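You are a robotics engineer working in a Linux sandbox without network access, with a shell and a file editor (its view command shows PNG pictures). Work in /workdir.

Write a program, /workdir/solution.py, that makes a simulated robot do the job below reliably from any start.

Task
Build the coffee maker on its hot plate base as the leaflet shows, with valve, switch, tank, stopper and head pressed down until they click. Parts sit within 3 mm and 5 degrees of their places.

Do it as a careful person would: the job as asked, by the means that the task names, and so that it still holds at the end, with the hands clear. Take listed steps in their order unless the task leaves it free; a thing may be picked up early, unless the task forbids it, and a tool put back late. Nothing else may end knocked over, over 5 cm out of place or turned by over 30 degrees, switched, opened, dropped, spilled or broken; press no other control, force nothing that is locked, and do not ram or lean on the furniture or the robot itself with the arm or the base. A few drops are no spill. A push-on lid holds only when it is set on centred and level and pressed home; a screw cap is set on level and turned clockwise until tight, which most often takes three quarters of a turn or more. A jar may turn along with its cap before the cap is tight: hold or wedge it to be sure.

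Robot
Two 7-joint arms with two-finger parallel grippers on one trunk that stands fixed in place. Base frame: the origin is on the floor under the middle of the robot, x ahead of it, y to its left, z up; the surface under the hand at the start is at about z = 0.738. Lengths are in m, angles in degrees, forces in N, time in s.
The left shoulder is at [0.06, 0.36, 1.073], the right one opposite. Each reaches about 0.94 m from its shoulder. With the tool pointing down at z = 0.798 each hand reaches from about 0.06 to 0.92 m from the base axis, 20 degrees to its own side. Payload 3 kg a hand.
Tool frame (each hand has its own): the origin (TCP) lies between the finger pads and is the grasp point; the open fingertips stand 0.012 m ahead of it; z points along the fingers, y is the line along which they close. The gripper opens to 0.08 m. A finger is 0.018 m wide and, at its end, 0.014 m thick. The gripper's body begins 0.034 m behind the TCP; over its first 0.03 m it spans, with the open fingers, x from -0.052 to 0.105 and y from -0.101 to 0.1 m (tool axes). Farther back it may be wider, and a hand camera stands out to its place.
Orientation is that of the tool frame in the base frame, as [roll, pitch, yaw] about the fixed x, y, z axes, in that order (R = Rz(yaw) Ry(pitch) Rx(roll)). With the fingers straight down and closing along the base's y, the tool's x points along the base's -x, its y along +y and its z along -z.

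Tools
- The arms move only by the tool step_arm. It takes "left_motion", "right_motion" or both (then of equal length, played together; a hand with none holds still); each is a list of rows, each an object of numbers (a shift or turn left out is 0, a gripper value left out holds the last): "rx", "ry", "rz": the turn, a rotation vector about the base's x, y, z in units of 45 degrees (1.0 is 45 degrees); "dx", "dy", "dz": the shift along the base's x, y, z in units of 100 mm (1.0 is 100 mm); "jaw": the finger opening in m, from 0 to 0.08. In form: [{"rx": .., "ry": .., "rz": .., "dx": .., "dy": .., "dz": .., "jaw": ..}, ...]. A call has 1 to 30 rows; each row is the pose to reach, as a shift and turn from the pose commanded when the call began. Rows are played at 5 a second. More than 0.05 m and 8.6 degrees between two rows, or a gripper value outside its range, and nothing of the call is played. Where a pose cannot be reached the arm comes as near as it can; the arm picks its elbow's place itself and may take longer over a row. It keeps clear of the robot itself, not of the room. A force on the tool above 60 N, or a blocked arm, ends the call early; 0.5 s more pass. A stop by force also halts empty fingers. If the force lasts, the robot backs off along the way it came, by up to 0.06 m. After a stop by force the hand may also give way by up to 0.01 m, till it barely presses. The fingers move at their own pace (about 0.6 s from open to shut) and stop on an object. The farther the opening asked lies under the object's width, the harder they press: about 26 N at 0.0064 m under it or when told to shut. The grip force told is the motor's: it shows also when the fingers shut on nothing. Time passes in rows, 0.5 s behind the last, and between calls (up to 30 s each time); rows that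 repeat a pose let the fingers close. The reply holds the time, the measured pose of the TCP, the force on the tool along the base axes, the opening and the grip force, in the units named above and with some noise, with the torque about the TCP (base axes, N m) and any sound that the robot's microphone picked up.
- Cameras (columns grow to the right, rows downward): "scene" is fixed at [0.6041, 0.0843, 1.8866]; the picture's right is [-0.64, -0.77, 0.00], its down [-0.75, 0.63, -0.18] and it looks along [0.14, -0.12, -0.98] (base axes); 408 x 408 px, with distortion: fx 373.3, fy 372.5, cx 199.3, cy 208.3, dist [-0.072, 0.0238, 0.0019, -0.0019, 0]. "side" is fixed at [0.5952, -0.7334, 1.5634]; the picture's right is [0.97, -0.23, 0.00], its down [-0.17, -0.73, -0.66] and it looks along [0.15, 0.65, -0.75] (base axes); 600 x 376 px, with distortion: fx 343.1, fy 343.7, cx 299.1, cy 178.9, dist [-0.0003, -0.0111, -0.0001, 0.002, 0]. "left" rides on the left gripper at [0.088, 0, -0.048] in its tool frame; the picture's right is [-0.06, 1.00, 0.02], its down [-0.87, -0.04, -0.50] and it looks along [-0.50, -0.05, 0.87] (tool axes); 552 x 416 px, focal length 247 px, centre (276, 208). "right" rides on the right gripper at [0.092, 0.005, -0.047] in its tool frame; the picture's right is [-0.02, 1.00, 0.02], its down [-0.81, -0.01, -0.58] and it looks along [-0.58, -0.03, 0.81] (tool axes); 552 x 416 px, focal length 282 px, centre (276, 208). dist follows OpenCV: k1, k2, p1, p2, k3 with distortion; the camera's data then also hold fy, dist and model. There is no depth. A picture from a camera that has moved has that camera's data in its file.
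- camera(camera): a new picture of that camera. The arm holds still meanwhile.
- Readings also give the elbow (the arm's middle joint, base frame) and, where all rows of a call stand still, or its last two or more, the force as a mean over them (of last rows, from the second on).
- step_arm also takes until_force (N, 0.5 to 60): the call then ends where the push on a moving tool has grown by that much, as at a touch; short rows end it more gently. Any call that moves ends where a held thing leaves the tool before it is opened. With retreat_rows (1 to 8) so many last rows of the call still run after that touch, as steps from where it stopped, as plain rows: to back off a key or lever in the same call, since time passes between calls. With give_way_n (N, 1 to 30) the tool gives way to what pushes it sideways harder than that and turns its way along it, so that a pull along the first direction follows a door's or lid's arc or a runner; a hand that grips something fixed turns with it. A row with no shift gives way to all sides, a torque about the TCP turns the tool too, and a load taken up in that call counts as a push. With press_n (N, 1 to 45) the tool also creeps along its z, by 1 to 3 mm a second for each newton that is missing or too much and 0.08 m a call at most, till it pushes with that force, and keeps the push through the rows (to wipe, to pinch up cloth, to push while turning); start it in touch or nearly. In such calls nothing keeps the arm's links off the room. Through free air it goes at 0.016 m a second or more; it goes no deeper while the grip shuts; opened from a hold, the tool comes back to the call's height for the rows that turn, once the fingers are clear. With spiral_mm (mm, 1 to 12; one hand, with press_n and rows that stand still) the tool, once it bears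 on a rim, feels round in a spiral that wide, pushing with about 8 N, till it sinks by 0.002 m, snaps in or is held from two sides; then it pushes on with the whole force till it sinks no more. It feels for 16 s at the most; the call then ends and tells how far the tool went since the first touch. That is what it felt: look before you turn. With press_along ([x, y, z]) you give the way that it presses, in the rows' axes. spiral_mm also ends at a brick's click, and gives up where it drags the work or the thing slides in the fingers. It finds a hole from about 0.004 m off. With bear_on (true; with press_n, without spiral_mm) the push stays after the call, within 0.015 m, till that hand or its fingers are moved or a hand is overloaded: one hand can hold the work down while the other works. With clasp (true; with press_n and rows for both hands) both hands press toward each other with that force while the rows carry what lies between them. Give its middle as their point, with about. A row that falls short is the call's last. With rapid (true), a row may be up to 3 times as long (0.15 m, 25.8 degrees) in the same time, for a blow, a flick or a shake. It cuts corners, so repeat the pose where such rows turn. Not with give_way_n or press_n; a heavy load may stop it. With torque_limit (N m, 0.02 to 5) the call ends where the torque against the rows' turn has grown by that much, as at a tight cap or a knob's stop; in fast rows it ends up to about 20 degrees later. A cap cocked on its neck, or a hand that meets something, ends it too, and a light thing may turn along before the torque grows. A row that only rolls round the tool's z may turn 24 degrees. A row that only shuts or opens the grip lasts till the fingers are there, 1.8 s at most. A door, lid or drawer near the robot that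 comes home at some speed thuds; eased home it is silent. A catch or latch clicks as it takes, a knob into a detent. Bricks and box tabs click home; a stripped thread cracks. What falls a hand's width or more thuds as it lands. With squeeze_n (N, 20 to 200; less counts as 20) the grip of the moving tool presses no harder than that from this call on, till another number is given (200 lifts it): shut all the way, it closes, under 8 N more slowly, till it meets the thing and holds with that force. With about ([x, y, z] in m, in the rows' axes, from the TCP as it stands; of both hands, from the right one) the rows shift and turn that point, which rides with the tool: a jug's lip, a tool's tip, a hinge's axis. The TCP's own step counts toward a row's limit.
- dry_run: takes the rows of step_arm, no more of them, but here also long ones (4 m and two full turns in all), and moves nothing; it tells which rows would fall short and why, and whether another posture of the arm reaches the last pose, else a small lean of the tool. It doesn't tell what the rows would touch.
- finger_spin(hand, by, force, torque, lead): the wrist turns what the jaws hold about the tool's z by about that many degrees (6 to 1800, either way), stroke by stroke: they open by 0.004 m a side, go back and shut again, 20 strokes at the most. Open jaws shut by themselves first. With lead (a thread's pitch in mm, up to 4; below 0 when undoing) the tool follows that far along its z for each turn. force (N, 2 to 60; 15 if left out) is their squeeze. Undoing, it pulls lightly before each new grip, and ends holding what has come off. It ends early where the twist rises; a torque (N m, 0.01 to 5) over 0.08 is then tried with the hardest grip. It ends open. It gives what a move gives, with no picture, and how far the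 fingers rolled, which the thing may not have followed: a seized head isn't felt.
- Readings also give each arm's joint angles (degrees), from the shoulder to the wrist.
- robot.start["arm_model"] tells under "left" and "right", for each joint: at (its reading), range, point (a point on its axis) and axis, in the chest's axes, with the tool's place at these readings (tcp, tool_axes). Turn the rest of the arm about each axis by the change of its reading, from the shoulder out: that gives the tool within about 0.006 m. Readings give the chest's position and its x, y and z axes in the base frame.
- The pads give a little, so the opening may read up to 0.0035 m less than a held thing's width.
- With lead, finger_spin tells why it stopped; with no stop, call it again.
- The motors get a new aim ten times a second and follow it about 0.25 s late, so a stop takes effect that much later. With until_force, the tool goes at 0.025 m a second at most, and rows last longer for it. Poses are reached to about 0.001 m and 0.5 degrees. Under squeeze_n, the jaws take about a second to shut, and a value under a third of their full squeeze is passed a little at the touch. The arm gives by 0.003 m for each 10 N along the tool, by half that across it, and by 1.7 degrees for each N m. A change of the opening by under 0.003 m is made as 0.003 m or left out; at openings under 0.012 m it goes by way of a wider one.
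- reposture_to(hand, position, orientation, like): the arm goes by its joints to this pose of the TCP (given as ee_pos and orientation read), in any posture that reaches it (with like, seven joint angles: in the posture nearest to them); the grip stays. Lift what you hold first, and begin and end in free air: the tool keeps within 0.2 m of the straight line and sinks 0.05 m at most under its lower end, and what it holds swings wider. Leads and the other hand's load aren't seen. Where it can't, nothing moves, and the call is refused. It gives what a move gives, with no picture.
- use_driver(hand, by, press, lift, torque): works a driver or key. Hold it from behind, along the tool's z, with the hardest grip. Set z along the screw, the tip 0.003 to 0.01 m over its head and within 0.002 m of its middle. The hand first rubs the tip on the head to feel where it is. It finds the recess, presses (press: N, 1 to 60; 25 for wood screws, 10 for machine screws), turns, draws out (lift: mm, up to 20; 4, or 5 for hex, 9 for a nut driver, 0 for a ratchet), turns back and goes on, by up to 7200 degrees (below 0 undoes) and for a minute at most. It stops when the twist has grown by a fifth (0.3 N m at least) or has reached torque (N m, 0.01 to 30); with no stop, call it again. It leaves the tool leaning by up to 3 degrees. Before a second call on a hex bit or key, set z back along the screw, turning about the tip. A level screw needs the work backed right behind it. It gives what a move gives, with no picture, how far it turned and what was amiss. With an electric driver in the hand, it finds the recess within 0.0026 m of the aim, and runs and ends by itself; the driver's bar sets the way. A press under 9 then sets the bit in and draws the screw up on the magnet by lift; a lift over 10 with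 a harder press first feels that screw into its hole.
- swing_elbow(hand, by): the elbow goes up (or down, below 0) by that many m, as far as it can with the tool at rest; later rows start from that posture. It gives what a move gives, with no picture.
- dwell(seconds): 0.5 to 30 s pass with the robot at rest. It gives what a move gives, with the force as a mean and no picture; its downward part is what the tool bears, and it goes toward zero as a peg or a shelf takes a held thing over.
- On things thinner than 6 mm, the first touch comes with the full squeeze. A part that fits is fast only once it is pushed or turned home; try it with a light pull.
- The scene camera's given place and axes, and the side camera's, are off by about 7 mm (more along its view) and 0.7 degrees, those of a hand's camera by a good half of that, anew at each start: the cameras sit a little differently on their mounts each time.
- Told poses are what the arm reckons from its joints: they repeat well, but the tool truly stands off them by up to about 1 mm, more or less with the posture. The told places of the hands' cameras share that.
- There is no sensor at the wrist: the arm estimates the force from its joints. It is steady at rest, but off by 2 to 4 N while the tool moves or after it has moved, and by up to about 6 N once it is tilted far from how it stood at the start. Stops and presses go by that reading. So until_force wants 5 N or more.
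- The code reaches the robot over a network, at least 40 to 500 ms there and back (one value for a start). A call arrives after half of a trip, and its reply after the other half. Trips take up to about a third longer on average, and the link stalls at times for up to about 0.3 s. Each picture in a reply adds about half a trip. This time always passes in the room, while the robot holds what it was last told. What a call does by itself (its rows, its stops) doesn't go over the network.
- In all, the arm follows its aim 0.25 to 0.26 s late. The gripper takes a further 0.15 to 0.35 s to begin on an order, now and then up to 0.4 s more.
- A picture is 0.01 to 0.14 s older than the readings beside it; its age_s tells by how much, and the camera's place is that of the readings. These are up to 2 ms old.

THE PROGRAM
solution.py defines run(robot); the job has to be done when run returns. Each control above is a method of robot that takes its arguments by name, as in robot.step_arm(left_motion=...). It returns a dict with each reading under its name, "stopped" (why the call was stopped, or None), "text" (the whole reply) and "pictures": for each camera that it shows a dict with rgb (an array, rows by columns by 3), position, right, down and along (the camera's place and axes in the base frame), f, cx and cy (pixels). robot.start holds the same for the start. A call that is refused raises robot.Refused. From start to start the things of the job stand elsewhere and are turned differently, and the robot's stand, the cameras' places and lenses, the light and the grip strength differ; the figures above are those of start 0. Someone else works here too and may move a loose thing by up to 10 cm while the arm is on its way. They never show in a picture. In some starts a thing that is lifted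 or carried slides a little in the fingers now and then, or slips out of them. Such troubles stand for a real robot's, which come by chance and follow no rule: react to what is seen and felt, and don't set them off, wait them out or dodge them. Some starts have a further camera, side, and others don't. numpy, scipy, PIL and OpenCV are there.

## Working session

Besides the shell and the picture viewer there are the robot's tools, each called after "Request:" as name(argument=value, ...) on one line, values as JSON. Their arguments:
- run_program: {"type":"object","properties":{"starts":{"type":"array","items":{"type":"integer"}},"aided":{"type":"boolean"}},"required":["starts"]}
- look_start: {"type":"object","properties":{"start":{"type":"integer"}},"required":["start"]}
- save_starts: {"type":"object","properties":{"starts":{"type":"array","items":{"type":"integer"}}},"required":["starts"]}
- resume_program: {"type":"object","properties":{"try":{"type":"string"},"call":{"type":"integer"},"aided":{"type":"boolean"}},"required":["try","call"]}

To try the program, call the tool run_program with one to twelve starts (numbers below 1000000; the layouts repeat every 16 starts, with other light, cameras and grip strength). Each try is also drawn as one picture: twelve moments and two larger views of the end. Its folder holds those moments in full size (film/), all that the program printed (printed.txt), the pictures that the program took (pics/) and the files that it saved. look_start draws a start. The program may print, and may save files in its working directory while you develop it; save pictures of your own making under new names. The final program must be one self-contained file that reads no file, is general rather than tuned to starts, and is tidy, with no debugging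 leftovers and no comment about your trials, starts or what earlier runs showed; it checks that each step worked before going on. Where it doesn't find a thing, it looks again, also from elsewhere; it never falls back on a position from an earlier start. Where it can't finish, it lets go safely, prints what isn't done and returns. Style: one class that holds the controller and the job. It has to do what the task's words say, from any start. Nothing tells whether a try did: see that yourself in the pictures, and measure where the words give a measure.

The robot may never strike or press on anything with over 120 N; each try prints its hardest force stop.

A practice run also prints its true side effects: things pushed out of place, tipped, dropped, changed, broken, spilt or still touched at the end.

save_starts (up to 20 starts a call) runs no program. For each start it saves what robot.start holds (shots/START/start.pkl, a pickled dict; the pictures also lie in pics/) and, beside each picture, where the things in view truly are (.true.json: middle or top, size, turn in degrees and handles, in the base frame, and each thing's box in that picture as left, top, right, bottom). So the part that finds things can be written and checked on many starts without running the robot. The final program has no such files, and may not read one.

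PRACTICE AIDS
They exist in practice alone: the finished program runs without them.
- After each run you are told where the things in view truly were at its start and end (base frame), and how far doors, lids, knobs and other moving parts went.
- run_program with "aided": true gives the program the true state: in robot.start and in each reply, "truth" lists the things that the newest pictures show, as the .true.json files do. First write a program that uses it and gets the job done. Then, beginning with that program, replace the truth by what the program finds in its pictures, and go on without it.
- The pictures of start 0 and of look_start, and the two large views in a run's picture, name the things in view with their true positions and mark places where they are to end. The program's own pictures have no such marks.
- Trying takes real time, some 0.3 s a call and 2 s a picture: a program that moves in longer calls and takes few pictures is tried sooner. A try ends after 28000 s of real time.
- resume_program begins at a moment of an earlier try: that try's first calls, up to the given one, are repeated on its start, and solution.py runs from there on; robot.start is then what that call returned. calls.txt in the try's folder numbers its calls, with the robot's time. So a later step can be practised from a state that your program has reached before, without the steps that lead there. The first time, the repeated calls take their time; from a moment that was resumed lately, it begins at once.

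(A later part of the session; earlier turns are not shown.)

Request:
run_program(starts=[169,162,175], aided=true)

```text
start 169: the program ran to its end; ended at 274 s after 122 calls; force stops 0; side effects: none; picture: runs/050_start169/film.png
truly, at the start (base frame, m): hot plate base middle [0.652, 0.119, 0.756], turned -75.0 degrees; riser tube middle [0.859, 0.141, 0.837], turned -82.0 degrees; steel jug middle [0.789, -0.099, 0.781], turned -67.0 degrees; filter cone middle [0.782, -0.247, 0.764], turned -48.0 degrees; mesh filter middle [0.667, -0.274, 0.762], turned -68.0 degrees; spray arm middle [0.609, -0.122, 0.744], turned -83.0 degrees; top cover middle [0.597, 0.47, 0.749], turned -92.0 degrees; inlet valve middle [0.579, 0.291, 0.755], turned -82.0 degrees; rocker switch middle [0.731, 0.005, 0.75], turned -83.0 degrees; water tank middle [0.689, 0.294, 0.812], turned -95.0 degrees; jug stopper middle [0.711, -0.16, 0.747], turned -85.0 degrees; brew head middle [0.832, 0.499, 0.759], turned -84.0 degrees
truly, at the end (base frame, m): hot plate base middle [0.654, 0.119, 0.756], turned -75.0 degrees; riser tube middle [0.859, 0.141, 0.837], turned -82.0 degrees; steel jug middle [0.789, -0.099, 0.781], turned -67.0 degrees; filter cone middle [0.782, -0.247, 0.764], turned -48.0 degrees; mesh filter middle [0.667, -0.274, 0.762], turned -68.0 degrees; spray arm middle [0.609, -0.122, 0.744], turned -83.0 degrees; top cover middle [0.597, 0.47, 0.749], turned -92.0 degrees; inlet valve middle [0.604, 0.174, 0.77], turned -97.0 degrees; rocker switch middle [0.623, 0.027, 0.767], turned -75.0 degrees; water tank middle [0.689, 0.294, 0.812], turned -95.0 degrees; jug stopper middle [0.711, -0.16, 0.747], turned -85.0 degrees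; brew head middle [0.832, 0.499, 0.759], turned -84.0 degrees
switch: the switch is not where it was
Not done: tube, tank, jug, stopper, head, cone, mesh, arm, cover

start 162: the program ran to its end; ended at 252 s after 131 calls; force stops 1, the hardest at 70 N; side effects: none; picture: runs/050_start162/film.png
truly, at the start (base frame, m): hot plate base middle [0.697, 0.011, 0.752], turned -54.0 degrees; riser tube middle [0.884, -0.007, 0.832], turned -92.0 degrees; steel jug middle [0.891, -0.137, 0.777], turned -79.0 degrees; filter cone middle [0.843, -0.333, 0.76], turned -124.0 degrees; mesh filter middle [0.688, -0.413, 0.758], turned -117.0 degrees; spray arm middle [0.599, -0.225, 0.74], turned -98.0 degrees; top cover middle [0.665, 0.365, 0.746], turned -96.0 degrees; inlet valve middle [0.635, 0.19, 0.752], turned -92.0 degrees; rocker switch middle [0.787, -0.193, 0.747], turned -109.0 degrees; water tank middle [0.81, 0.18, 0.808], turned -85.0 degrees; jug stopper middle [0.699, -0.283, 0.744], turned -83.0 degrees; brew head middle [0.826, 0.363, 0.755], turned -91.0 degrees
truly, at the end (base frame, m): hot plate base middle [0.697, 0.011, 0.752], turned -54.0 degrees; riser tube middle [0.884, -0.007, 0.832], turned -92.0 degrees; steel jug middle [0.891, -0.137, 0.777], turned -79.0 degrees; filter cone middle [0.843, -0.333, 0.76], turned -124.0 degrees; mesh filter middle [0.688, -0.413, 0.758], turned -117.0 degrees; spray arm middle [0.599, -0.225, 0.74], turned -98.0 degrees; top cover middle [0.665, 0.365, 0.746], turned -96.0 degrees; inlet valve middle [0.632, 0.044, 0.766], turned -56.0 degrees; rocker switch middle [0.701, -0.085, 0.764], turned -54.0 degrees; water tank middle [0.81, 0.18, 0.808], turned -85.0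 degrees; jug stopper middle [0.699, -0.283, 0.744], turned -83.0 degrees; brew head middle [0.826, 0.363, 0.755], turned -91.0 degrees
Not done: tube, tank, jug, stopper, head, cone, mesh, arm, cover

start 175: the program ran to its end; ended at 237 s after 114 calls; force stops 0; side effects: none; picture: runs/050_start175/film.png
truly, at the start (base frame, m): hot plate base middle [0.738, -0.037, 0.76], turned -68.0 degrees; riser tube middle [0.892, -0.026, 0.841], turned -94.0 degrees; steel jug middle [0.787, -0.232, 0.785], turned -93.0 degrees; filter cone middle [0.734, -0.427, 0.768], turned -88.0 degrees; mesh filter middle [0.602, -0.372, 0.766], turned -102.0 degrees; spray arm middle [0.607, -0.218, 0.748], turned -104.0 degrees; top cover middle [0.73, 0.404, 0.753], turned -90.0 degrees; inlet valve middle [0.65, 0.18, 0.759], turned -94.0 degrees; rocker switch middle [0.619, -0.12, 0.754], turned -77.0 degrees; water tank middle [0.806, 0.146, 0.816], turned -122.0 degrees; jug stopper middle [0.689, -0.276, 0.751], turned -116.0 degrees; brew head middle [0.917, 0.325, 0.763], turned -94.0 degrees
truly, at the end (base frame, m): hot plate base middle [0.737, -0.036, 0.76], turned -69.0 degrees; riser tube middle [0.892, -0.026, 0.841], turned -94.0 degrees; steel jug middle [0.787, -0.232, 0.785], turned -93.0 degrees; filter cone middle [0.734, -0.427, 0.768], turned -88.0 degrees; mesh filter middle [0.602, -0.372, 0.766], turned -102.0 degrees; spray arm middle [0.607, -0.218, 0.748], turned -104.0 degrees; top cover middle [0.73, 0.404, 0.753], turned -90.0 degrees; inlet valve middle [0.681, 0.012, 0.773], turned -87.0 degrees; rocker switch middle [0.716, -0.132, 0.771], turned -69.0 degrees; water tank middle [0.806, 0.146, 0.816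], turned -122.0 degrees; jug stopper middle [0.689, -0.276, 0.751], turned -116.0 degrees; brew head middle [0.917, 0.325, 0.763], turned -94.0 degrees
Not done: tube, tank, jug, stopper, head, cone, mesh, arm, cover
```

```bash
cd /workdir && for s in 169 162 175; do grep -E "^>|zfree|down" runs/050_start$s/log.txt | sed 's/-0\.0/0/g;s/ 0\.0/ 0/g;s/^ *//' | grep -v pick | cut -c1-80; done
```

```text
> 42 survey scale 0.966/0.972 table 736.6/736
> 48 TROUBLE switch the switch is not where it was
> 54 true switch [666.0 -66.0 750.0] 0 seen [666.1 -66.9 750.0] 0
zfree left 0.92 [0.0 0.3 -0.3 0 0 0.1]
zfree left 0.86 [0.1 0.1 -0.5 0 0 0.1]
down [-1.2 -0.2 1.7 0.2 0 0] true [0.3 -1.1 1.9 0 0]
zfree left 0.98 [-0.1 0 -0.1 0 0 0]
> 86 review switch [0.3 0.1 0.3 0 -0.3 -0.3] true [-0.4 0.2 -0.1 0 0] True
zfree right 0.95 [-0.5 0.8 -1.0 0 0 -0.2]
zfree right 0.84 [-0.6 0.5 -1.0 0 0 -0.1]
down [0.2 -1.0 13.7 0.2 0.1 -0.1] true [0.1 -0.3 13.0 0 0]
down [0.5 -1.0 -0.2 0.2 0.1 -0.1] true [0.1 -0.3 0 0 0]
zfree right 0.87 [0.0 -0.2 -0.9 0 0 -0.2]
> 119 review valve [-0.4 0 -0.4 0.2 0 -0.3] true [-0.9 -0.1 0 0 0] True
> 122 END switch[-0.4 0.2 -0.1 0 0] valve[-0.9 -0.1 0 0 0] cpu 53
> 42 survey scale 0.952/0.953 table 733.9/733
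zfree right 0.83 [0.0 -0.1 -0.3 0 0 0]
zfree right 0.82 [0.1 0.3 -0.8 0 0 0.1]
down [-0.3 -1.8 0.5 -0.1 0 -0.1] true [0.6 0.7 1.1 0 0]
zfree right 0.97 [0.1 -0.1 -0.6 0 0 0]
> 69 review switch [0.2 -0.5 0.7 -0.1 -0.1 -0.5] true [0.6 0.7 1.1 0 0] True
zfree left 0.96 [0.1 -0.1 0 0 0 -0.2]
zfree left 0.95 [0.0 -0.1 0.2 0 0 0]
down [-0.1 -0.5 10.9 -0.2 -0.1 -0.1] true [0.1 -0.3 11.2 0 0]
down [-0.1 -0.5 10.9 -0.1 -0.3 -0.1] true [0.1 -0.3 11.2 0 0]
zfree left 0.91 [0.0 0 -0.1 0 0 -0.1]
> 108 review valve [0.1 0.4 3.2 0.5 -0.1 -0.2] true [-0.7 0.3 4.2 0 0] False
zfree right 0.92 [-0.3 0 -1.1 0 0 -0.1]
> 128 review valve [-0.4 -0.6 -0.3 0.5 -0.3 -0.3] true [-0.7 0.3 0.2 0 0] True
> 131 END switch[0 -0.1 1.1 0 0] valve[-0.7 0.3 0.2 0 0] cpu 43
> 42 survey scale 0.965/0.967 table 740.6/740
zfree right 0.98 [0 0 0.1 0 0 0]
zfree right 0.99 [0.0 0 0 0 0 0]
down [0.2 -1.0 1.4 -0.2 0 0] true [-0.9 -1.2 1.0 0 0]
zfree right 0.90 [0.0 0 0.1 0 0 0]
> 74 review switch [0.5 0.1 0.7 0 -0.1 -1.0] true [-0.5 -0.3 0 0 0] True
zfree left 0.99 [0 0.1 -0.4 0 0 0]
zfree left 0.97 [0 0.1 -0.3 0 0 0]
down [-1.1 -0.4 12.6 0 0 -0.1] true [-1.3 0.4 13.1 0 0]
down [-0.9 -0.8 4.9 0 0 -0.1] true [0.2 -1.1 6.1 0 0]
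zfree left 0.98 [-0.3 -0.3 -0.1 0 0 -0.2]
> 111 review valve [-0.5 0.1 -1.0 0 -0.2 0] true [0.2 -1.1 -0.9 0 0] True
> 114 END switch[1.0 -0.2 0 0 0] valve[0.2 -1.1 -0.9 0 0] cpu 42
```

```bash
cd /workdir && ls && wc -l src/*.py && cat build.py
```

```text
_lib.py
ad.py
ba.pkl
ba.py
ba2.py
ba3.py
ba_old.pkl
bi.py
build.py
cal0.py
chk.py
crop.py
dev
ends.txt
ev.sh
explib.py
fs.py
gw.py
hb.py
ih.py
lay.py
lg.py
mont.py
mount10.npy
off.py
pics
rect.py
rep.py
runs
rv.py
shots
sl.py
sm.py
solution.py
sp.py
src
src_bak1
src_bak2
src_bak3
src_bak4
src_bak5
src_bak6
st.py
start0
t1.py
t10.py
t11.py
t12.py
t13.py
t14.py
t15.py
t16.py
t17.py
t17b.py
t18.py
t19.py
t2.py
t20.py
t21.py
t22.py
t23.py
t24.py
t25.py
t26.py
t27.py
t28.py
t29.py
t3.py
t30.py
t31.py
t32.py
t33.py
t34.py
t35.py
t36.py
t37.py
t4.py
t5.py
t6.py
t7.py
t8.py
t9.py
tl.py
tplan.py
   108 src/a2_consts.py
   134 src/a_shapes.py
   344 src/b_vision.py
   164 src/c_search.py
   470 src/d_motion.py
   588 src/e_job.py
    16 src/survey0.py
  1824 total
import sys,glob
parts=['src/a_shapes.py','src/a2_consts.py']+sorted(glob.glob('src/[b-h]_*.py'))
s=''.join(open(f).read() for f in parts).rstrip('\n')+'\n'
import os,pickle,base64,zlib
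if os.environ.get('RES'):
    r,n=os.environ['RES'].split(':');S=pickle.load(open(f'runs/{r}/states.pkl','rb'))
    s+='\nRESUME=%r,%r\n'%(int(n),base64.b64encode(zlib.compress(pickle.dumps({**S[int(n)],'backdrop':pickle.dumps(S['backdrop'].astype('f4').round())}))))
if len(sys.argv)>1: s+='\nLAST=%r;DROP=%r\n'%(os.environ.get('LAST'),{a.split(':')[0]:int(a.split(':')[1]) for a in os.environ.get('DROP','').split(',') if a})+'\n\n'+''.join(open(f).read()+'\n' for f in ['dev/log.py']+sys.argv[1:])
else: s+='\n\ndef run(robot):\n    CoffeeMakerJob(robot).run()\n'
open('solution.py','w').write(s);compile(s,'solution.py','exec');print(len(s.splitlines()),'lines')
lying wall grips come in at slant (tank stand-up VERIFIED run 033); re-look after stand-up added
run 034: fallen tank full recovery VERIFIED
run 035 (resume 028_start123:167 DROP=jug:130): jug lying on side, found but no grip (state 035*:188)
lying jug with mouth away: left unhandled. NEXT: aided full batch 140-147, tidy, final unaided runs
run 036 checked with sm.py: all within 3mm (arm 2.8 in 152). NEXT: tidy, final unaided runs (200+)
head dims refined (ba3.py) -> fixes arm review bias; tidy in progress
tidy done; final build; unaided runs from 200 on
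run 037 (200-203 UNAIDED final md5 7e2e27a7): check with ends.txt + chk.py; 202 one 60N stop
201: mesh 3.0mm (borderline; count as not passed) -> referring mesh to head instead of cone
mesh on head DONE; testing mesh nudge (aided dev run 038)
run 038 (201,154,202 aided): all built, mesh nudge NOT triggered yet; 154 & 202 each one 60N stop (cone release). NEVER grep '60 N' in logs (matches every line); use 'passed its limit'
mesh nudge VERIFIED (run 039). final build 67466f6f; unaided from 204 on (enter ends in ends.txt, chk.py)
run 040 (204-209 unaided): 204-208 ok (208 valve not listed at end; 60N stops 204,206; cover slip 208; moves 207,208); 209 FAILED switch grasp missed x10
209 cause: fingertips 0.3mm under switch bezel top (table est. 0.8 low), soft close stops on bezel. FIX: re-close higher in grasp()
close_on() written; test on 209 aided, then raise switch floor to 20.1
close_on VERIFIED (run 042, 209 aided built); switch floor left 19.8
final build df0b53c8; unaided from 210 on; fs.py lists force stops
```

```bash
cd /workdir && cat fs.py && cat chk.py && cat sm.py && cat lg.py && cat dev/x3.py
```

```text
import glob,re
for d in sorted(glob.glob('runs/0[2-9]*')):
    try: L=open(d+'/log.txt').read().split('\n')
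    except OSError: continue
    n='';prev=['']
    for l in L:
        if l.startswith('>') and l.split()[2] in('pick','nudge'): n=l.split()[3]
        if l.startswith('  #') and ' step ' in l:
            prev.append(re.sub(r' q .*','',l).strip().replace('step ',''))
            if 'passed its limit' in l: print(d[5:],n,re.search(r'limit at (\d+)',l)[1],'snap' if 'snap' in l else '','\n   ',prev[-2],'\n   ',prev[-1])
# chk.py [starts] : offsets of the reported true end places (ends.txt, mm) from the seats on the base
from off import *
from scipy.optimize import least_squares
N='base tube jug cone mesh arm cover valve switch tank stopper head'.split();j=mk()
j.poses={'base':np.eye(4)}
for m in PARTS: j.poses[m]=j.seat(m)
C=np.array([j.apply(j.poses[n],j.models[n].centre) for n in N]);C-=C[0]
for l in open('ends.txt'):
    s,r=l.split(':')
    if sys.argv[1:] and s not in sys.argv[1:]: continue
    R=[[float(x) for x in p.split()] for p in r.split(';')];P=np.array([p[:3] for p in R]);yaw=R[0][3]
    loc=j.apply(j.turn(z=-yaw),P-P[0]);k=np.nansum(loc*C)/np.nansum(C*C+0*loc);e=np.nan_to_num(loc-k*C);d=np.linalg.norm(e,axis=1)
    turn=max(abs((p[3]-yaw+180)%360-180) if n not in TWOFOLD else abs((p[3]-yaw+90)%180-90) for n,p in zip(N,R) if len(p)>3)
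    print(s,'size %.3f'%k,'worst',*['%s %.1f'%(N[i],d[i]) for i in np.argsort(-d)[:3]],'| height %.1f'%abs(e[:,2]).max(),'| turn %.0f'%turn)
import sys,re,glob
# sm.py RUNGLOB : one compact paragraph per try
for d in sorted(glob.glob(f'runs/{sys.argv[1]}*')):
    o=[];cur=''
    for l in open(d+'/log.txt'):
        w=l.split()
        if l.startswith('>'):
            if w[2]=='pick': o.append('|%s@%s%s'%(w[3][:3],w[1],w[4][0])+('>' if ' to ' in l else ''))
            elif w[2]=='TROUBLE': o.append('!%s:%s'%(w[1],' '.join(w[4:])[-48:]))
            elif w[2]=='END':
                E=[(n,[float(x) for x in v.split()]) for n,v in re.findall(r'(\w+)\[(.*?)\]',l)]
                o.append('\n   END %d %s cpu%s'%(len(E),[(n,v) for n,v in E if (v[0]**2+v[1]**2+v[2]**2)**.5>2.2 or max(v[3],abs(v[4]))>2],w[-1]))
            elif w[2] not in('review','survey'): o.append('<%s>'%' '.join(w[1:])[:90])
        elif w[:1]==['down']: o.append('%.0f'%float(w[3]))
        elif 'spiral_mm' in l: o.append('S')
        elif 'Error' in l or 'Traceback' in l: o.append(l.strip())
        if "'heard'" in l: o.append(re.search(r"'heard': '(.*?)'",l)[1].replace('snap','*'))
    print(d[5:],' '.join(o))
import sys,re,glob
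# lg.py RUN from to : compact log between calls
a,b=int(sys.argv[2]),int(sys.argv[3]);n=0
for l in open(glob.glob(f'runs/{sys.argv[1]}/log.txt')[0]):
    m=re.match(r'  #(\d+)',l)
    if m: n=int(m[1])
    if a<=n<=b:
        l=re.sub(r", 'stopped in row.*",'}',l.strip());l=re.sub(r'-?0\.0\b','0',l) if 0 else re.sub(r'(?<![\d.])-?0\.0\b','0',l)
        if len(sys.argv)<5: l=re.sub(r' q [-\d ]+',' ',l)
        print(l.replace('step ','').replace("'until_force'",'u').replace("'stopped': ",'')[:260])
import sys
_print=print
class X(Logged):
    def note(s,*a): s.log('>',s.n,*a)
    def fit(s,g,views,slack,*a,**k):
        f=super().fit(g,views,slack,*a,**k);who=sys._getframe(1).f_code.co_name;n=next(iter(g))
        if who!='search' and (who!='check_loose' or f.count>25 and f.score<.5):
            fr=a[0] if a else k.get('frame',g[n]);s.log('   ',who,n,'%.2f'%f.score,f.count,s.six(inv(fr)@f.pose@inv(g[n])@fr))
        return f
    def search(s,n,*a,**k):
        f=super().search(n,*a,**k);s.log('    search',n,'%.2f'%f.score,f.count,s.six(f.pose) if f.count else '');return f
    def survey(s):
        if s.resumed: return
        super().survey()
        if s.truth: s.note('survey scale %.3f/%.3f table %.1f/%.0f'%(s.scale,s.truth[LONG['base']]['size'][0]/.211,s.table,s.truth[LONG['base']]['foot_top_z'][0]*1000))
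    def where(s,tag):
        if s.held: s.log('   ',tag,s.six(inv(s.seat(s.held.name))@s.carried()),'true',s.rel(s.held.name))
    def rel(s,n):
        if LONG[n] not in s.truth: return ''
        b=s.true_pose('base');t=s.truth[LONG[n]];k=s.poses;s.poses={'base':b}
        for m in PARTS: s.poses[m]=s.seat(m)
        p=s.poses[n];s.poses=k
        return f1(np.r_[s.apply(inv(p),np.array(t['centre'])*1000)-s.models[n].centre,t['tilt'],0 if PARTS[n].round else (t['yaw']-s.yaw(b)+180)%360-180])
    def pick(s,p):
        n,spot=p.name,p.spot
        s.note('pick',n,p.hand,'%.0f'%p.cost,s.six(p.pick.pose@DOWN),'' if spot is None else 'to '+s.six(spot));super().pick(p)
    def push_aside(s,p):
        s.note('shove',p.name,p.hand,s.six(p.spot));return super().push_aside(p)
    def find_again(s,n):
        try: super().find_again(n)
        finally:
            if LONG[n] in s.truth: t=s.truth[LONG[n]];s.note('true',n,f1(np.array(t['centre'])*1000),t['tilt'],'seen',f1(s.apply(s.poses[n],s.models[n].centre)) if n in s.poses else '',round(s.tilt(s.poses[n])) if n in s.poses else '')
    def sight_machine(s,views,*a):
        super().sight_machine(views,*a)
        if len(s.built)<4: f=CoffeeMakerJob.fit(s,{'base':s.poses['base']},views,(1.5,1.5,3,0,0,1));s.log('    zfree',views[0].camera,'%.2f'%f.score,s.six(inv(s.poses['base'])@f.pose))
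    def nudge(s,n):
        s.note('nudge',n);return super().nudge(n)
    def descend(s,t):
        s.where('over');h=super().descend(t);s.where('down');return h
    def review(s,h,n):
        super().review(h,n);s.note('review',n,s.six(inv(s.seat(n))@s.poses[n]),'true',s.rel(n),s.clicked)
    def advance(s,n):
        try: return super().advance(n)
        except Exception as e: s.note('TROUBLE',n,str(e)[:200]);raise
    def persist(s,step,n):
        if LAST in s.built and n not in s.built: return False
        if step.__name__=='install' and n in s.built: s.built.remove(n);return True
        return super().persist(step,n)
    def centre(s,n,*a):
        try: return super().centre(n,*a)
        except Exception as e: s.note('TROUBLE',n,str(e)[:200]);raise
def run(robot):
    s=X(robot)
    try: s.run()
    except Exception: traceback.print_exc(file=s.out);print('CRASH')
    if s.truth:
        s.call('camera',camera='scene');s.note('END',*[n+s.rel(n) for n in s.built[1:]],'cpu %.0f'%(time.process_time()-s.t0))
    s.dump();s.out.flush()
```

```bash
cd /workdir && python3 fs.py | tail -30 | cut -c1-330
```

```text
028_start123 valve 60 snap 
    #95 r 7 [-1.0 -0.7 -5.0]  -> [694.3 96.4 793.6] F [-1.4 -3.0 12.6] w13.8 g43 
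    #96 r 7 [-1.1 -0.7 -5.0]  -> [694.0 96.1 790.3] F [0.3 -1.6 1.6] w13.8 g42
028_start125 head 60  
    #221 l 3 [0.1 -0.6 -2.6] {'until_force': 8} -> [763.4 498.9 762.8] F [-1.9 0.4 3.3] w16.6 g0 
    #222 l 3 [0.0 0.0 0.0] {'squeeze_n': 20} -> [762.4 498.4 762.5] F [-1.6 0.4 5.5] w6.8 g4
028_start125 head 60  
    #223 l 3 [0.0 0.0 0.0] {'squeeze_n': 200} -> [762.3 498.3 762.6] F [-0.5 -0.7 1.4] w6.8 g64 
    #224 l 8 [0.0 0.0 60.0]  -> [762.1 498.3 762.6] F [-2.2 -0.2 -0.4] w6.8 g63
031_start135 switch 60  
    #126 l 7 [-1.3 0.7 -5.0]  -> [581.2 14.5 779.9] F [-11.4 2.1 45.7] w80.0 g0 
    #127 l 6 [-1.6 0.7 -3.1]  -> [580.4 14.6 779.3] F [-11.7 1.6 47.8] w80.0 g0
038_start154 cone 60  
    #304 r 14 [0.0 0.0 -52.9] {'until_force': 6} -> [628.7 52.8 944.0] F [0.1 -0.5 1.9] w2.3 g66 
    #305 r 3 [0.0 0.0 1.2]  -> [628.7 52.8 943.9] F [0.1 -0.3 2.4] w2.3 g66
038_start202 tank 60  
    #147 l 7 [-0.2 0.2 -5.0]  -> [690.2 123.2 894.1] F [4.0 -0.1 28.5] w64.4 g27 
    #148 l 7 [-0.3 0.3 -5.0]  -> [690.9 123.4 892.0] F [0.0 -1.2 2.4] w64.4 g27
042_start209 head 60  
    #226 l 3 [0.0 0.0 0.0] {'squeeze_n': 20} -> [828.5 561.3 767.1] F [-0.3 -0.3 2.8] w6.7 g22 
    #227 l 3 [0.0 0.0 0.0] {'squeeze_n': 200} -> [828.6 561.5 767.1] F [0.1 -0.3 3.7] w6.7 g21
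049_start163 valve 68 snap 
    #132 l 7 [-1.2 0.6 -5.0]  -> [671.0 -1.3 802.0] F [-7.8 2.1 31.1] w0.0 g22 
    #133 l 7 [-1.4 0.8 -5.0]  -> [670.7 -0.6 798.1] F [-4.8 0.1 2.5] w0.0 g22
049_start173 valve 60 snap 
    #108 l 7 [-0.7 0.4 -5.0]  -> [677.8 174.6 786.5] F [0.8 0.6 12.3] w13.7 g20 
    #109 l 7 [-0.6 0.3 -5.0]  -> [677.4 174.7 782.9] F [-1.8 1.7 1.8] w13.7 g19
050_start162 valve 70 snap 
    #121 r 7 [-1.1 -0.7 -5.0]  -> [630.8 43.6 797.1] F [-4.2 -4.9 41.2] w0.0 g26 
    #122 r 6 [-0.9 -0.8 -3.4]  -> [631.4 43.2 794.2] F [1.2 -0.7 -0.3] w0.0 g0
```

```bash
cd /workdir && cat src/e_job.py | head -300
```

```text
    # ------------------------------------------------------------------ keeping track of things

    def look_from(self, hand, tool):
        """A picture from a pose; empty fingers open to be out of the way."""
        self.travel(hand, tool, jaw=None if self.load(hand) else 80)
        return self.look(hand)

    def look_over_bench(self, forward=0):
        views = []
        self.park_both()
        for hand, side in SIDES.items():
            for x, y, z, twist, lean in SURVEY:
                place = self.shift(x + forward, 60 - side * y, z + 40 * ('tube' in self.built))
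                views.append(self.look_from(hand, place @ self.turn(y=lean) @ self.turn(z=-side * twist) @ DOWN))
            self.park(hand)
        return views

    def survey(self):
        """Finds all parts, and learns from them how the cameras sit, the table's height and the parts' size."""
        missing = []
        for forward in (0, -45, 30):
            views = self.look_over_bench(forward)
            self.poses, self.mounts, missing = {}, {hand: np.eye(4) for hand in SIDES}, ['base']
            self.set_scale(1.0)
            self.calibrate(views, [], (24, 24, 12, 6, 3))
            self.poses['base'] = self.search('base', views, rise=8).pose
            self.table = self.poses['base'][2, 3]
            if self.calibrate(views, ['base'], (12, 12, 8, 8, 5, 3, 3)) < 0.7:
                self.poses, self.table = {}, TABLE_HEIGHT
                continue
            for name in SEARCH_ORDER:
                found, stand = self.search(name, views), name + ' stand'
                if found.score > SURE:
                    self.poses[name] = found.pose
                    if stand in SHAPES:
                        self.poses[stand] = self.search(stand, views, found.pose[:2, 3:] + (-9, 9)).pose
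            missing = [name for name in PARTS if name not in self.poses]
            if not missing:
                self.refine_survey(views)
                return
        raise RuntimeError('cannot find the ' + ', '.join(missing))

    def refine_survey(self, views):
        """Fits all parts together, at last along with close views of the base, which tell heights best."""
        names = ['base'] + [name for name in PARTS if name != 'tube']
        self.calibrate(views, names, (4, 3, 2))
        self.map_bench(views)
        top = self.apply(self.poses['base'], UP * BASE_TOP)
        close = [view for hand in SIDES for view in self.inspect(hand, top, 125)]
        self.calibrate(views + 3 * close, names, (6, 4, 3, 2))
        self.sight_tube(views)

    def inspect(self, hand, point, distance, count=2):
        """Pictures of a point from several sides."""
        self.make_way_for(hand)
        views = []
        for _ in range(count):
            views.append(self.look_from(hand, self.vantage(hand, point, distance, views)))
        return views

    def sight_tube(self, views):
        """The tube leans a little in its hole."""
        found = self.fit({'tube': self.poses['tube']}, views, (0.3, 0.3, 0.3, 1, 1, 0), spans=(9, 4, 2.5))
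        if found.score > FOUND:
            self.poses['tube'] = found.pose

    def check_loose(self, views, without=None):
        """Notes the loose parts that should be plain to see in the views, but are not."""
        for name in PARTS:
            if name in self.poses and name not in self.built and name != without:
                model, pose = self.models[name], self.poses[name]
                near = [view for view in views if self.project(view, self.apply(pose, model.cloud[::5]))[1].mean() > 0.7
                        and np.linalg.norm((self.eye(view) - pose)[:2, 3]) < 260]
                found = self.fit({name: pose}, near, (2, 2, 0, 0, 0, 2), spans=(4, 2.5))
                if found.count > 25 and found.score < 0.3:
                    self.lost[name] = pose

    def sight_part(self, name, views):
        """Refines the place of a part that is about to be taken; the last view has to show it there."""
        found, freed = (self.fit({name: self.poses[name]}, views[-1:], (2, 2, height, 0, 0, 3)) for height in (0, 1.5))
        if freed.score > found.score + 0.15:
            found = freed
        if found.score < FOUND:
            self.lost[name] = self.poses[name]
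            raise RuntimeError(f'the {name} is not where it was')
        self.poses[name] = self.fit(found.poses, views, (1.2, 1.2, 0, 0, 0, 3), spans=(4, 2.5)).pose

    def sight_machine(self, views, carrier='base'):
        """Refines the place of all that is built, and then of the part that is to carry the next one."""
        for marks in (('base', 'switch'), ('base', 'switch', 'head')):
            guess = {name: self.poses[name] for name in marks if name in self.built}
            found = self.fit(guess, views, (1.5, 1.5, 0, 0, 0, 1))
            if found.count > 100:
                break
        if found.score > 0.35:
            change = found.pose @ inv(self.poses['base'])
            self.poses.update({name: change @ self.poses[name] for name in self.built if name in self.poses})
        elif found.count > 60:
            self.lost['base'] = self.poses['base']
            raise RuntimeError('the base is not where it was')
        if 'tube' in self.built:
            self.sight_tube(views)
        if carrier != 'base':
            own = self.fit({carrier: self.poses[carrier]}, views, (1, 1, 0, 0, 0, 0.5))
            if own.score > FOUND and own.count > 40:
                self.poses[carrier] = own.pose

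    def find_again(self, name):
        """Looks for a thing near where it was last known, and then all over the bench."""
        last = self.lost[name]
        hand = self.held.hand if self.held else 'left' if last[1, 3] > 0 else 'right'
        point = np.r_[last[:2, 3], self.table + 30]
        for reach in (140, 260, None):
            views = self.inspect(hand, point, 150 + reach, 3) if reach else self.look_over_bench()
            area = np.add(point[:2, None], (-reach, reach)) if reach else BENCH
            found = self.search_anyhow(name, views, area)
            if found.score > FOUND:
                self.poses.update(found.poses)
                del self.lost[name]
                return
        raise RuntimeError(f'cannot find the {name}')

    def search_anyhow(self, name, views, area):
        """Searches for the machine as far as it is built, or for a part: on the table, on the base or in its seat."""
        known = self.poses
        group = self.built if name == 'base' else [name]
        self.poses = {other: pose for other, pose in known.items() if other not in group}
        if name == 'base':
            top = 'head' if 'head' in self.built else 'base'
            riders = {other: inv(known[top]) @ known[other] for other in group}
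            found = self.search(top, views, area, self.shift(z=known[top][2, 3]), riders=riders)
        else:
            found = self.search(name, views, area, rise=2 * (name + ' stand' in SHAPES))
            for level in (0, BASE_TOP * self.scale):
                if found.score < 0.85:
                    found = max(found, self.search_fallen(name, views, area, level), key=lambda fit: fit.merit)
            if PARTS[name].on in self.built:
                seated = self.fit({name: self.seat(name)}, views, (3, 3, 4, 3, 3, 3))
                if seated.count > 40 and seated.score > found.score:
                    found = seated
        self.poses = known
        return found

    # ------------------------------------------------------------------ handling a part

    def make_way_for(self, hand):
        self.park('left' if hand == 'right' else 'right')

    def carried(self):
        return self.tool(self.held.hand) @ self.held.pose

    def droop(self, name, tool, pose):
        """The angles through which a part's weight may swing it in the fingers, and how much lower it then reaches."""
        centre = self.apply(pose, self.models[name].centre)
        most = min(range(-90, 91, 10), key=lambda a: self.apply(tool @ self.turn(y=a), centre)[2] + abs(a) / 10)
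        swings = np.linspace(0, most, abs(most) // 10 + 1)
        bottoms = [self.bottom(name, tool @ self.turn(y=swing) @ pose) for swing in swings]
        return swings, bottoms[0] - min(bottoms)

    def approach(self, plan):
        """Brings the fingers down to a part, guided by sight."""
        name, hand, grip = plan.name, plan.hand, plan.pick
        self.make_way_for(hand)
        self.failed_grips.append((name, hand, grip.kind))
        self.travel(hand, self.over(self.poses[name], grip, 60), jaw=grip.opening)
        self.failed_grips.pop()
        view = self.look(hand)
        self.sight_part(name, [view])
        self.check_loose([view], without=name)
        if self.lost:
            raise RuntimeError('something nearby was moved')
        self.move(hand, self.over(self.poses[name], grip, 28), step=12)
        self.sight_part(name, [view, self.look(hand)])
        goal = self.poses[name] @ grip.pose
        self.move(hand, self.over(self.poses[name], grip, 24))
        if not self.lower(hand, goal, 2) and (self.tool(hand) - goal)[2, 3] > 2.5:
            self.failed_grips.append((name, hand, grip.kind))
            self.lost[name] = self.poses[name]
            raise RuntimeError('the fingers met something')

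    def push_aside(self, plan):
        way = (plan.spot - self.poses[plan.name])[:2, 3]
        self.approach(plan)
        self.move(plan.hand, self.shift(*way) @ self.aims[plan.hand], step=4, until_force=8)
        self.rise(plan.hand, 60)
        self.lost[plan.name] = plan.spot

    def close_on(self, hand, grip):
        """Shuts the jaws till they hold the grip's width; fingertips that catch on a wider ledge go a little higher."""
        for _ in range(3):
            self.set_jaw(hand, 0, squeeze_n=SOFT_GRIP)
            excess = self.width(hand) - grip.width
            if abs(excess) < min(2.5, 0.7 * grip.width):
                return True
            self.set_jaw(hand, grip.opening)
            if excess < 0:
                break
            self.rise(hand, 1)
        return False

    def grasp(self, plan):
        """Takes hold of a part; it is then bound for its seat, or for a spot on the table."""
        name, hand, grip = plan.name, plan.hand, plan.pick
        self.approach(plan)
        tool, aim = self.tool(hand), self.aims[hand]
        if not self.close_on(hand, grip):
            self.failed_grips.append((name, hand, grip.kind))
            self.lost[name] = self.poses[name]
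            raise RuntimeError('the grasp missed')
        # The jaws centre the part between them; across that line it stays as it lay.
        off = inv(self.poses[name] @ grip.pose) @ self.shift(z=(self.aims[hand] - aim)[2, 3]) @ tool
        pose = inv(plan.place.pose @ self.shift(off[0, 3], 0, off[2, 3]) @ self.turn(y=self.rotation(off)[1]))
        anchor = self.aims[hand] if self.in_seat(name, 20, 6, 30) else None
        swings, sag = self.droop(name, tool, pose)
        self.held = Record(hand=hand, name=name, pose=pose, grip=plan.place, width=self.width(hand),
                           origin=self.poses.pop(name) @ grip.pose @ inv(plan.place.pose), spot=plan.spot, misses=0,
                           anchor=anchor, swings=swings, sag=sag)

    def pick(self, plan):
        self.grasp(plan)
        pose = self.held.pose
        self.set_jaw(plan.hand, 0, squeeze_n=FULL_GRIP)
        self.rise(plan.hand, 60)
        self.check_grip(self.look(plan.hand))
        slide = self.held.pose @ inv(pose)
        if max(np.linalg.norm(slide[:3, 3]), np.linalg.norm(self.rotation(slide))) > 9:
            self.bind_for_origin()

    def bind_for_origin(self):
        """Has a badly held part put back, so that it can be taken anew."""
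        if self.held.name + ' stand' not in SHAPES:
            self.held.spot = self.held.origin

    def check_grip(self, view=None):
        """Makes sure that the part is still held, and sees whether it has slid in the fingers."""
        held = self.held
        if self.width(held.hand) < max(held.width - 4, 0.4 * held.width):
            self.lost[held.name], self.held = self.carried(), None
            raise RuntimeError(f'the {held.name} slipped out')
        if not view:
            return
        pose = held.pose
        still = self.fit({held.name: view.tool @ pose}, [view], FIRM, view.tool, (4, 3, 2.5))
        if still.score > SURE:
            return
        # The simplest account of the picture is taken: a slide, else a slide with a swing.
        bar, swings = max(still.score + 0.25, 0.65), (0, -10, 10, -20, 20, *held.swings[3:])
        for slack, swing, drop in [(SLID, 0, 0), *product([SWUNG], swings, range(0, 31, 6))]:
            guess = self.shift(z=-drop) @ view.tool @ self.turn(y=swing) @ inv(held.grip.pose)
            found = self.fit({held.name: guess}, [view], slack, view.tool, (20, 12, 7, 4, 2.5))
            if found.score > bar and found.score * found.count > 1.3 * still.score * still.count:
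                bar, held.pose = found.score + 0.05, inv(view.tool) @ found.pose
            if bar > 0.85:
                break
        if np.linalg.norm(self.rotation(held.pose @ inv(pose))) > ASKEW:
            self.bind_for_origin()
            raise RuntimeError(f'the {held.name} has swung in the fingers')

    def carry(self, place):
        """Takes the part to a pose in the air and looks at it; one that may swing is first looked at higher up."""
        hand = self.held.hand
        for height in np.arange(self.held.sag, 15, -10):
            above = self.shift(z=height) @ place @ inv(self.held.pose)
            if self.posture(hand, above).strain[0] < 1:
                self.travel(hand, above)
                self.check_grip(self.look(hand))
                break
        self.travel(hand, place @ inv(self.held.pose))
        view = self.look(hand)
        self.check_grip(view)
        return view

    def let_go(self):
        """Opens the jaws; the hand first rises a little, or its fingertips would drag the part aside."""
        held, pose = self.held, self.carried()
        self.rise(held.hand, 1.2 + np.clip((self.tool(held.hand) - self.aims[held.hand])[2, 3], 0, 15))
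        self.set_jaw(held.hand, held.grip.opening)
        self.poses[held.name], self.held = pose, None
        self.move(held.hand, self.over(self.aims[held.hand] @ inv(held.grip.pose), held.grip, 50), step=12)

    def landing(self):
        """The pose in which to set the part down; one that has swung goes where the hand can best turn it back."""
        held, cloud = self.held, self.obstacles(self.poses, grain=3.0)
        grip = Record(pose=inv(held.pose), opening=held.grip.opening, slant=0)
        swing, spots = self.rotation(held.pose @ held.grip.pose)[1], [held.spot]
        if abs(swing) > ASKEW:
            stances = [self.grounded(held.name, self.turn(z=a) @ held.spot) for a in range(0, 360, 45)]
            spots += list(self.free_spots(held.name, stances, 60))
        for rest, spot in product(np.linspace(0, swing, 7), spots):
            pose = spot @ grip.pose @ self.turn(y=rest) @ held.pose
            pose[2, 3] += self.bottom(held.name, spot) - self.bottom(held.name, pose)
            if self.rate(held.hand, grip, pose, 50, cloud) < np.inf:
                return pose
        return held.spot

    def set_down(self):
        """Sets the part on its spot; one that was tilted, or would not go in, is then looked at afresh."""
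        held, spot = self.held, self.landing()
        self.carry(self.shift(z=50) @ spot)
        self.move(held.hand, self.shift(z=20) @ spot @ inv(held.pose), step=10)
```

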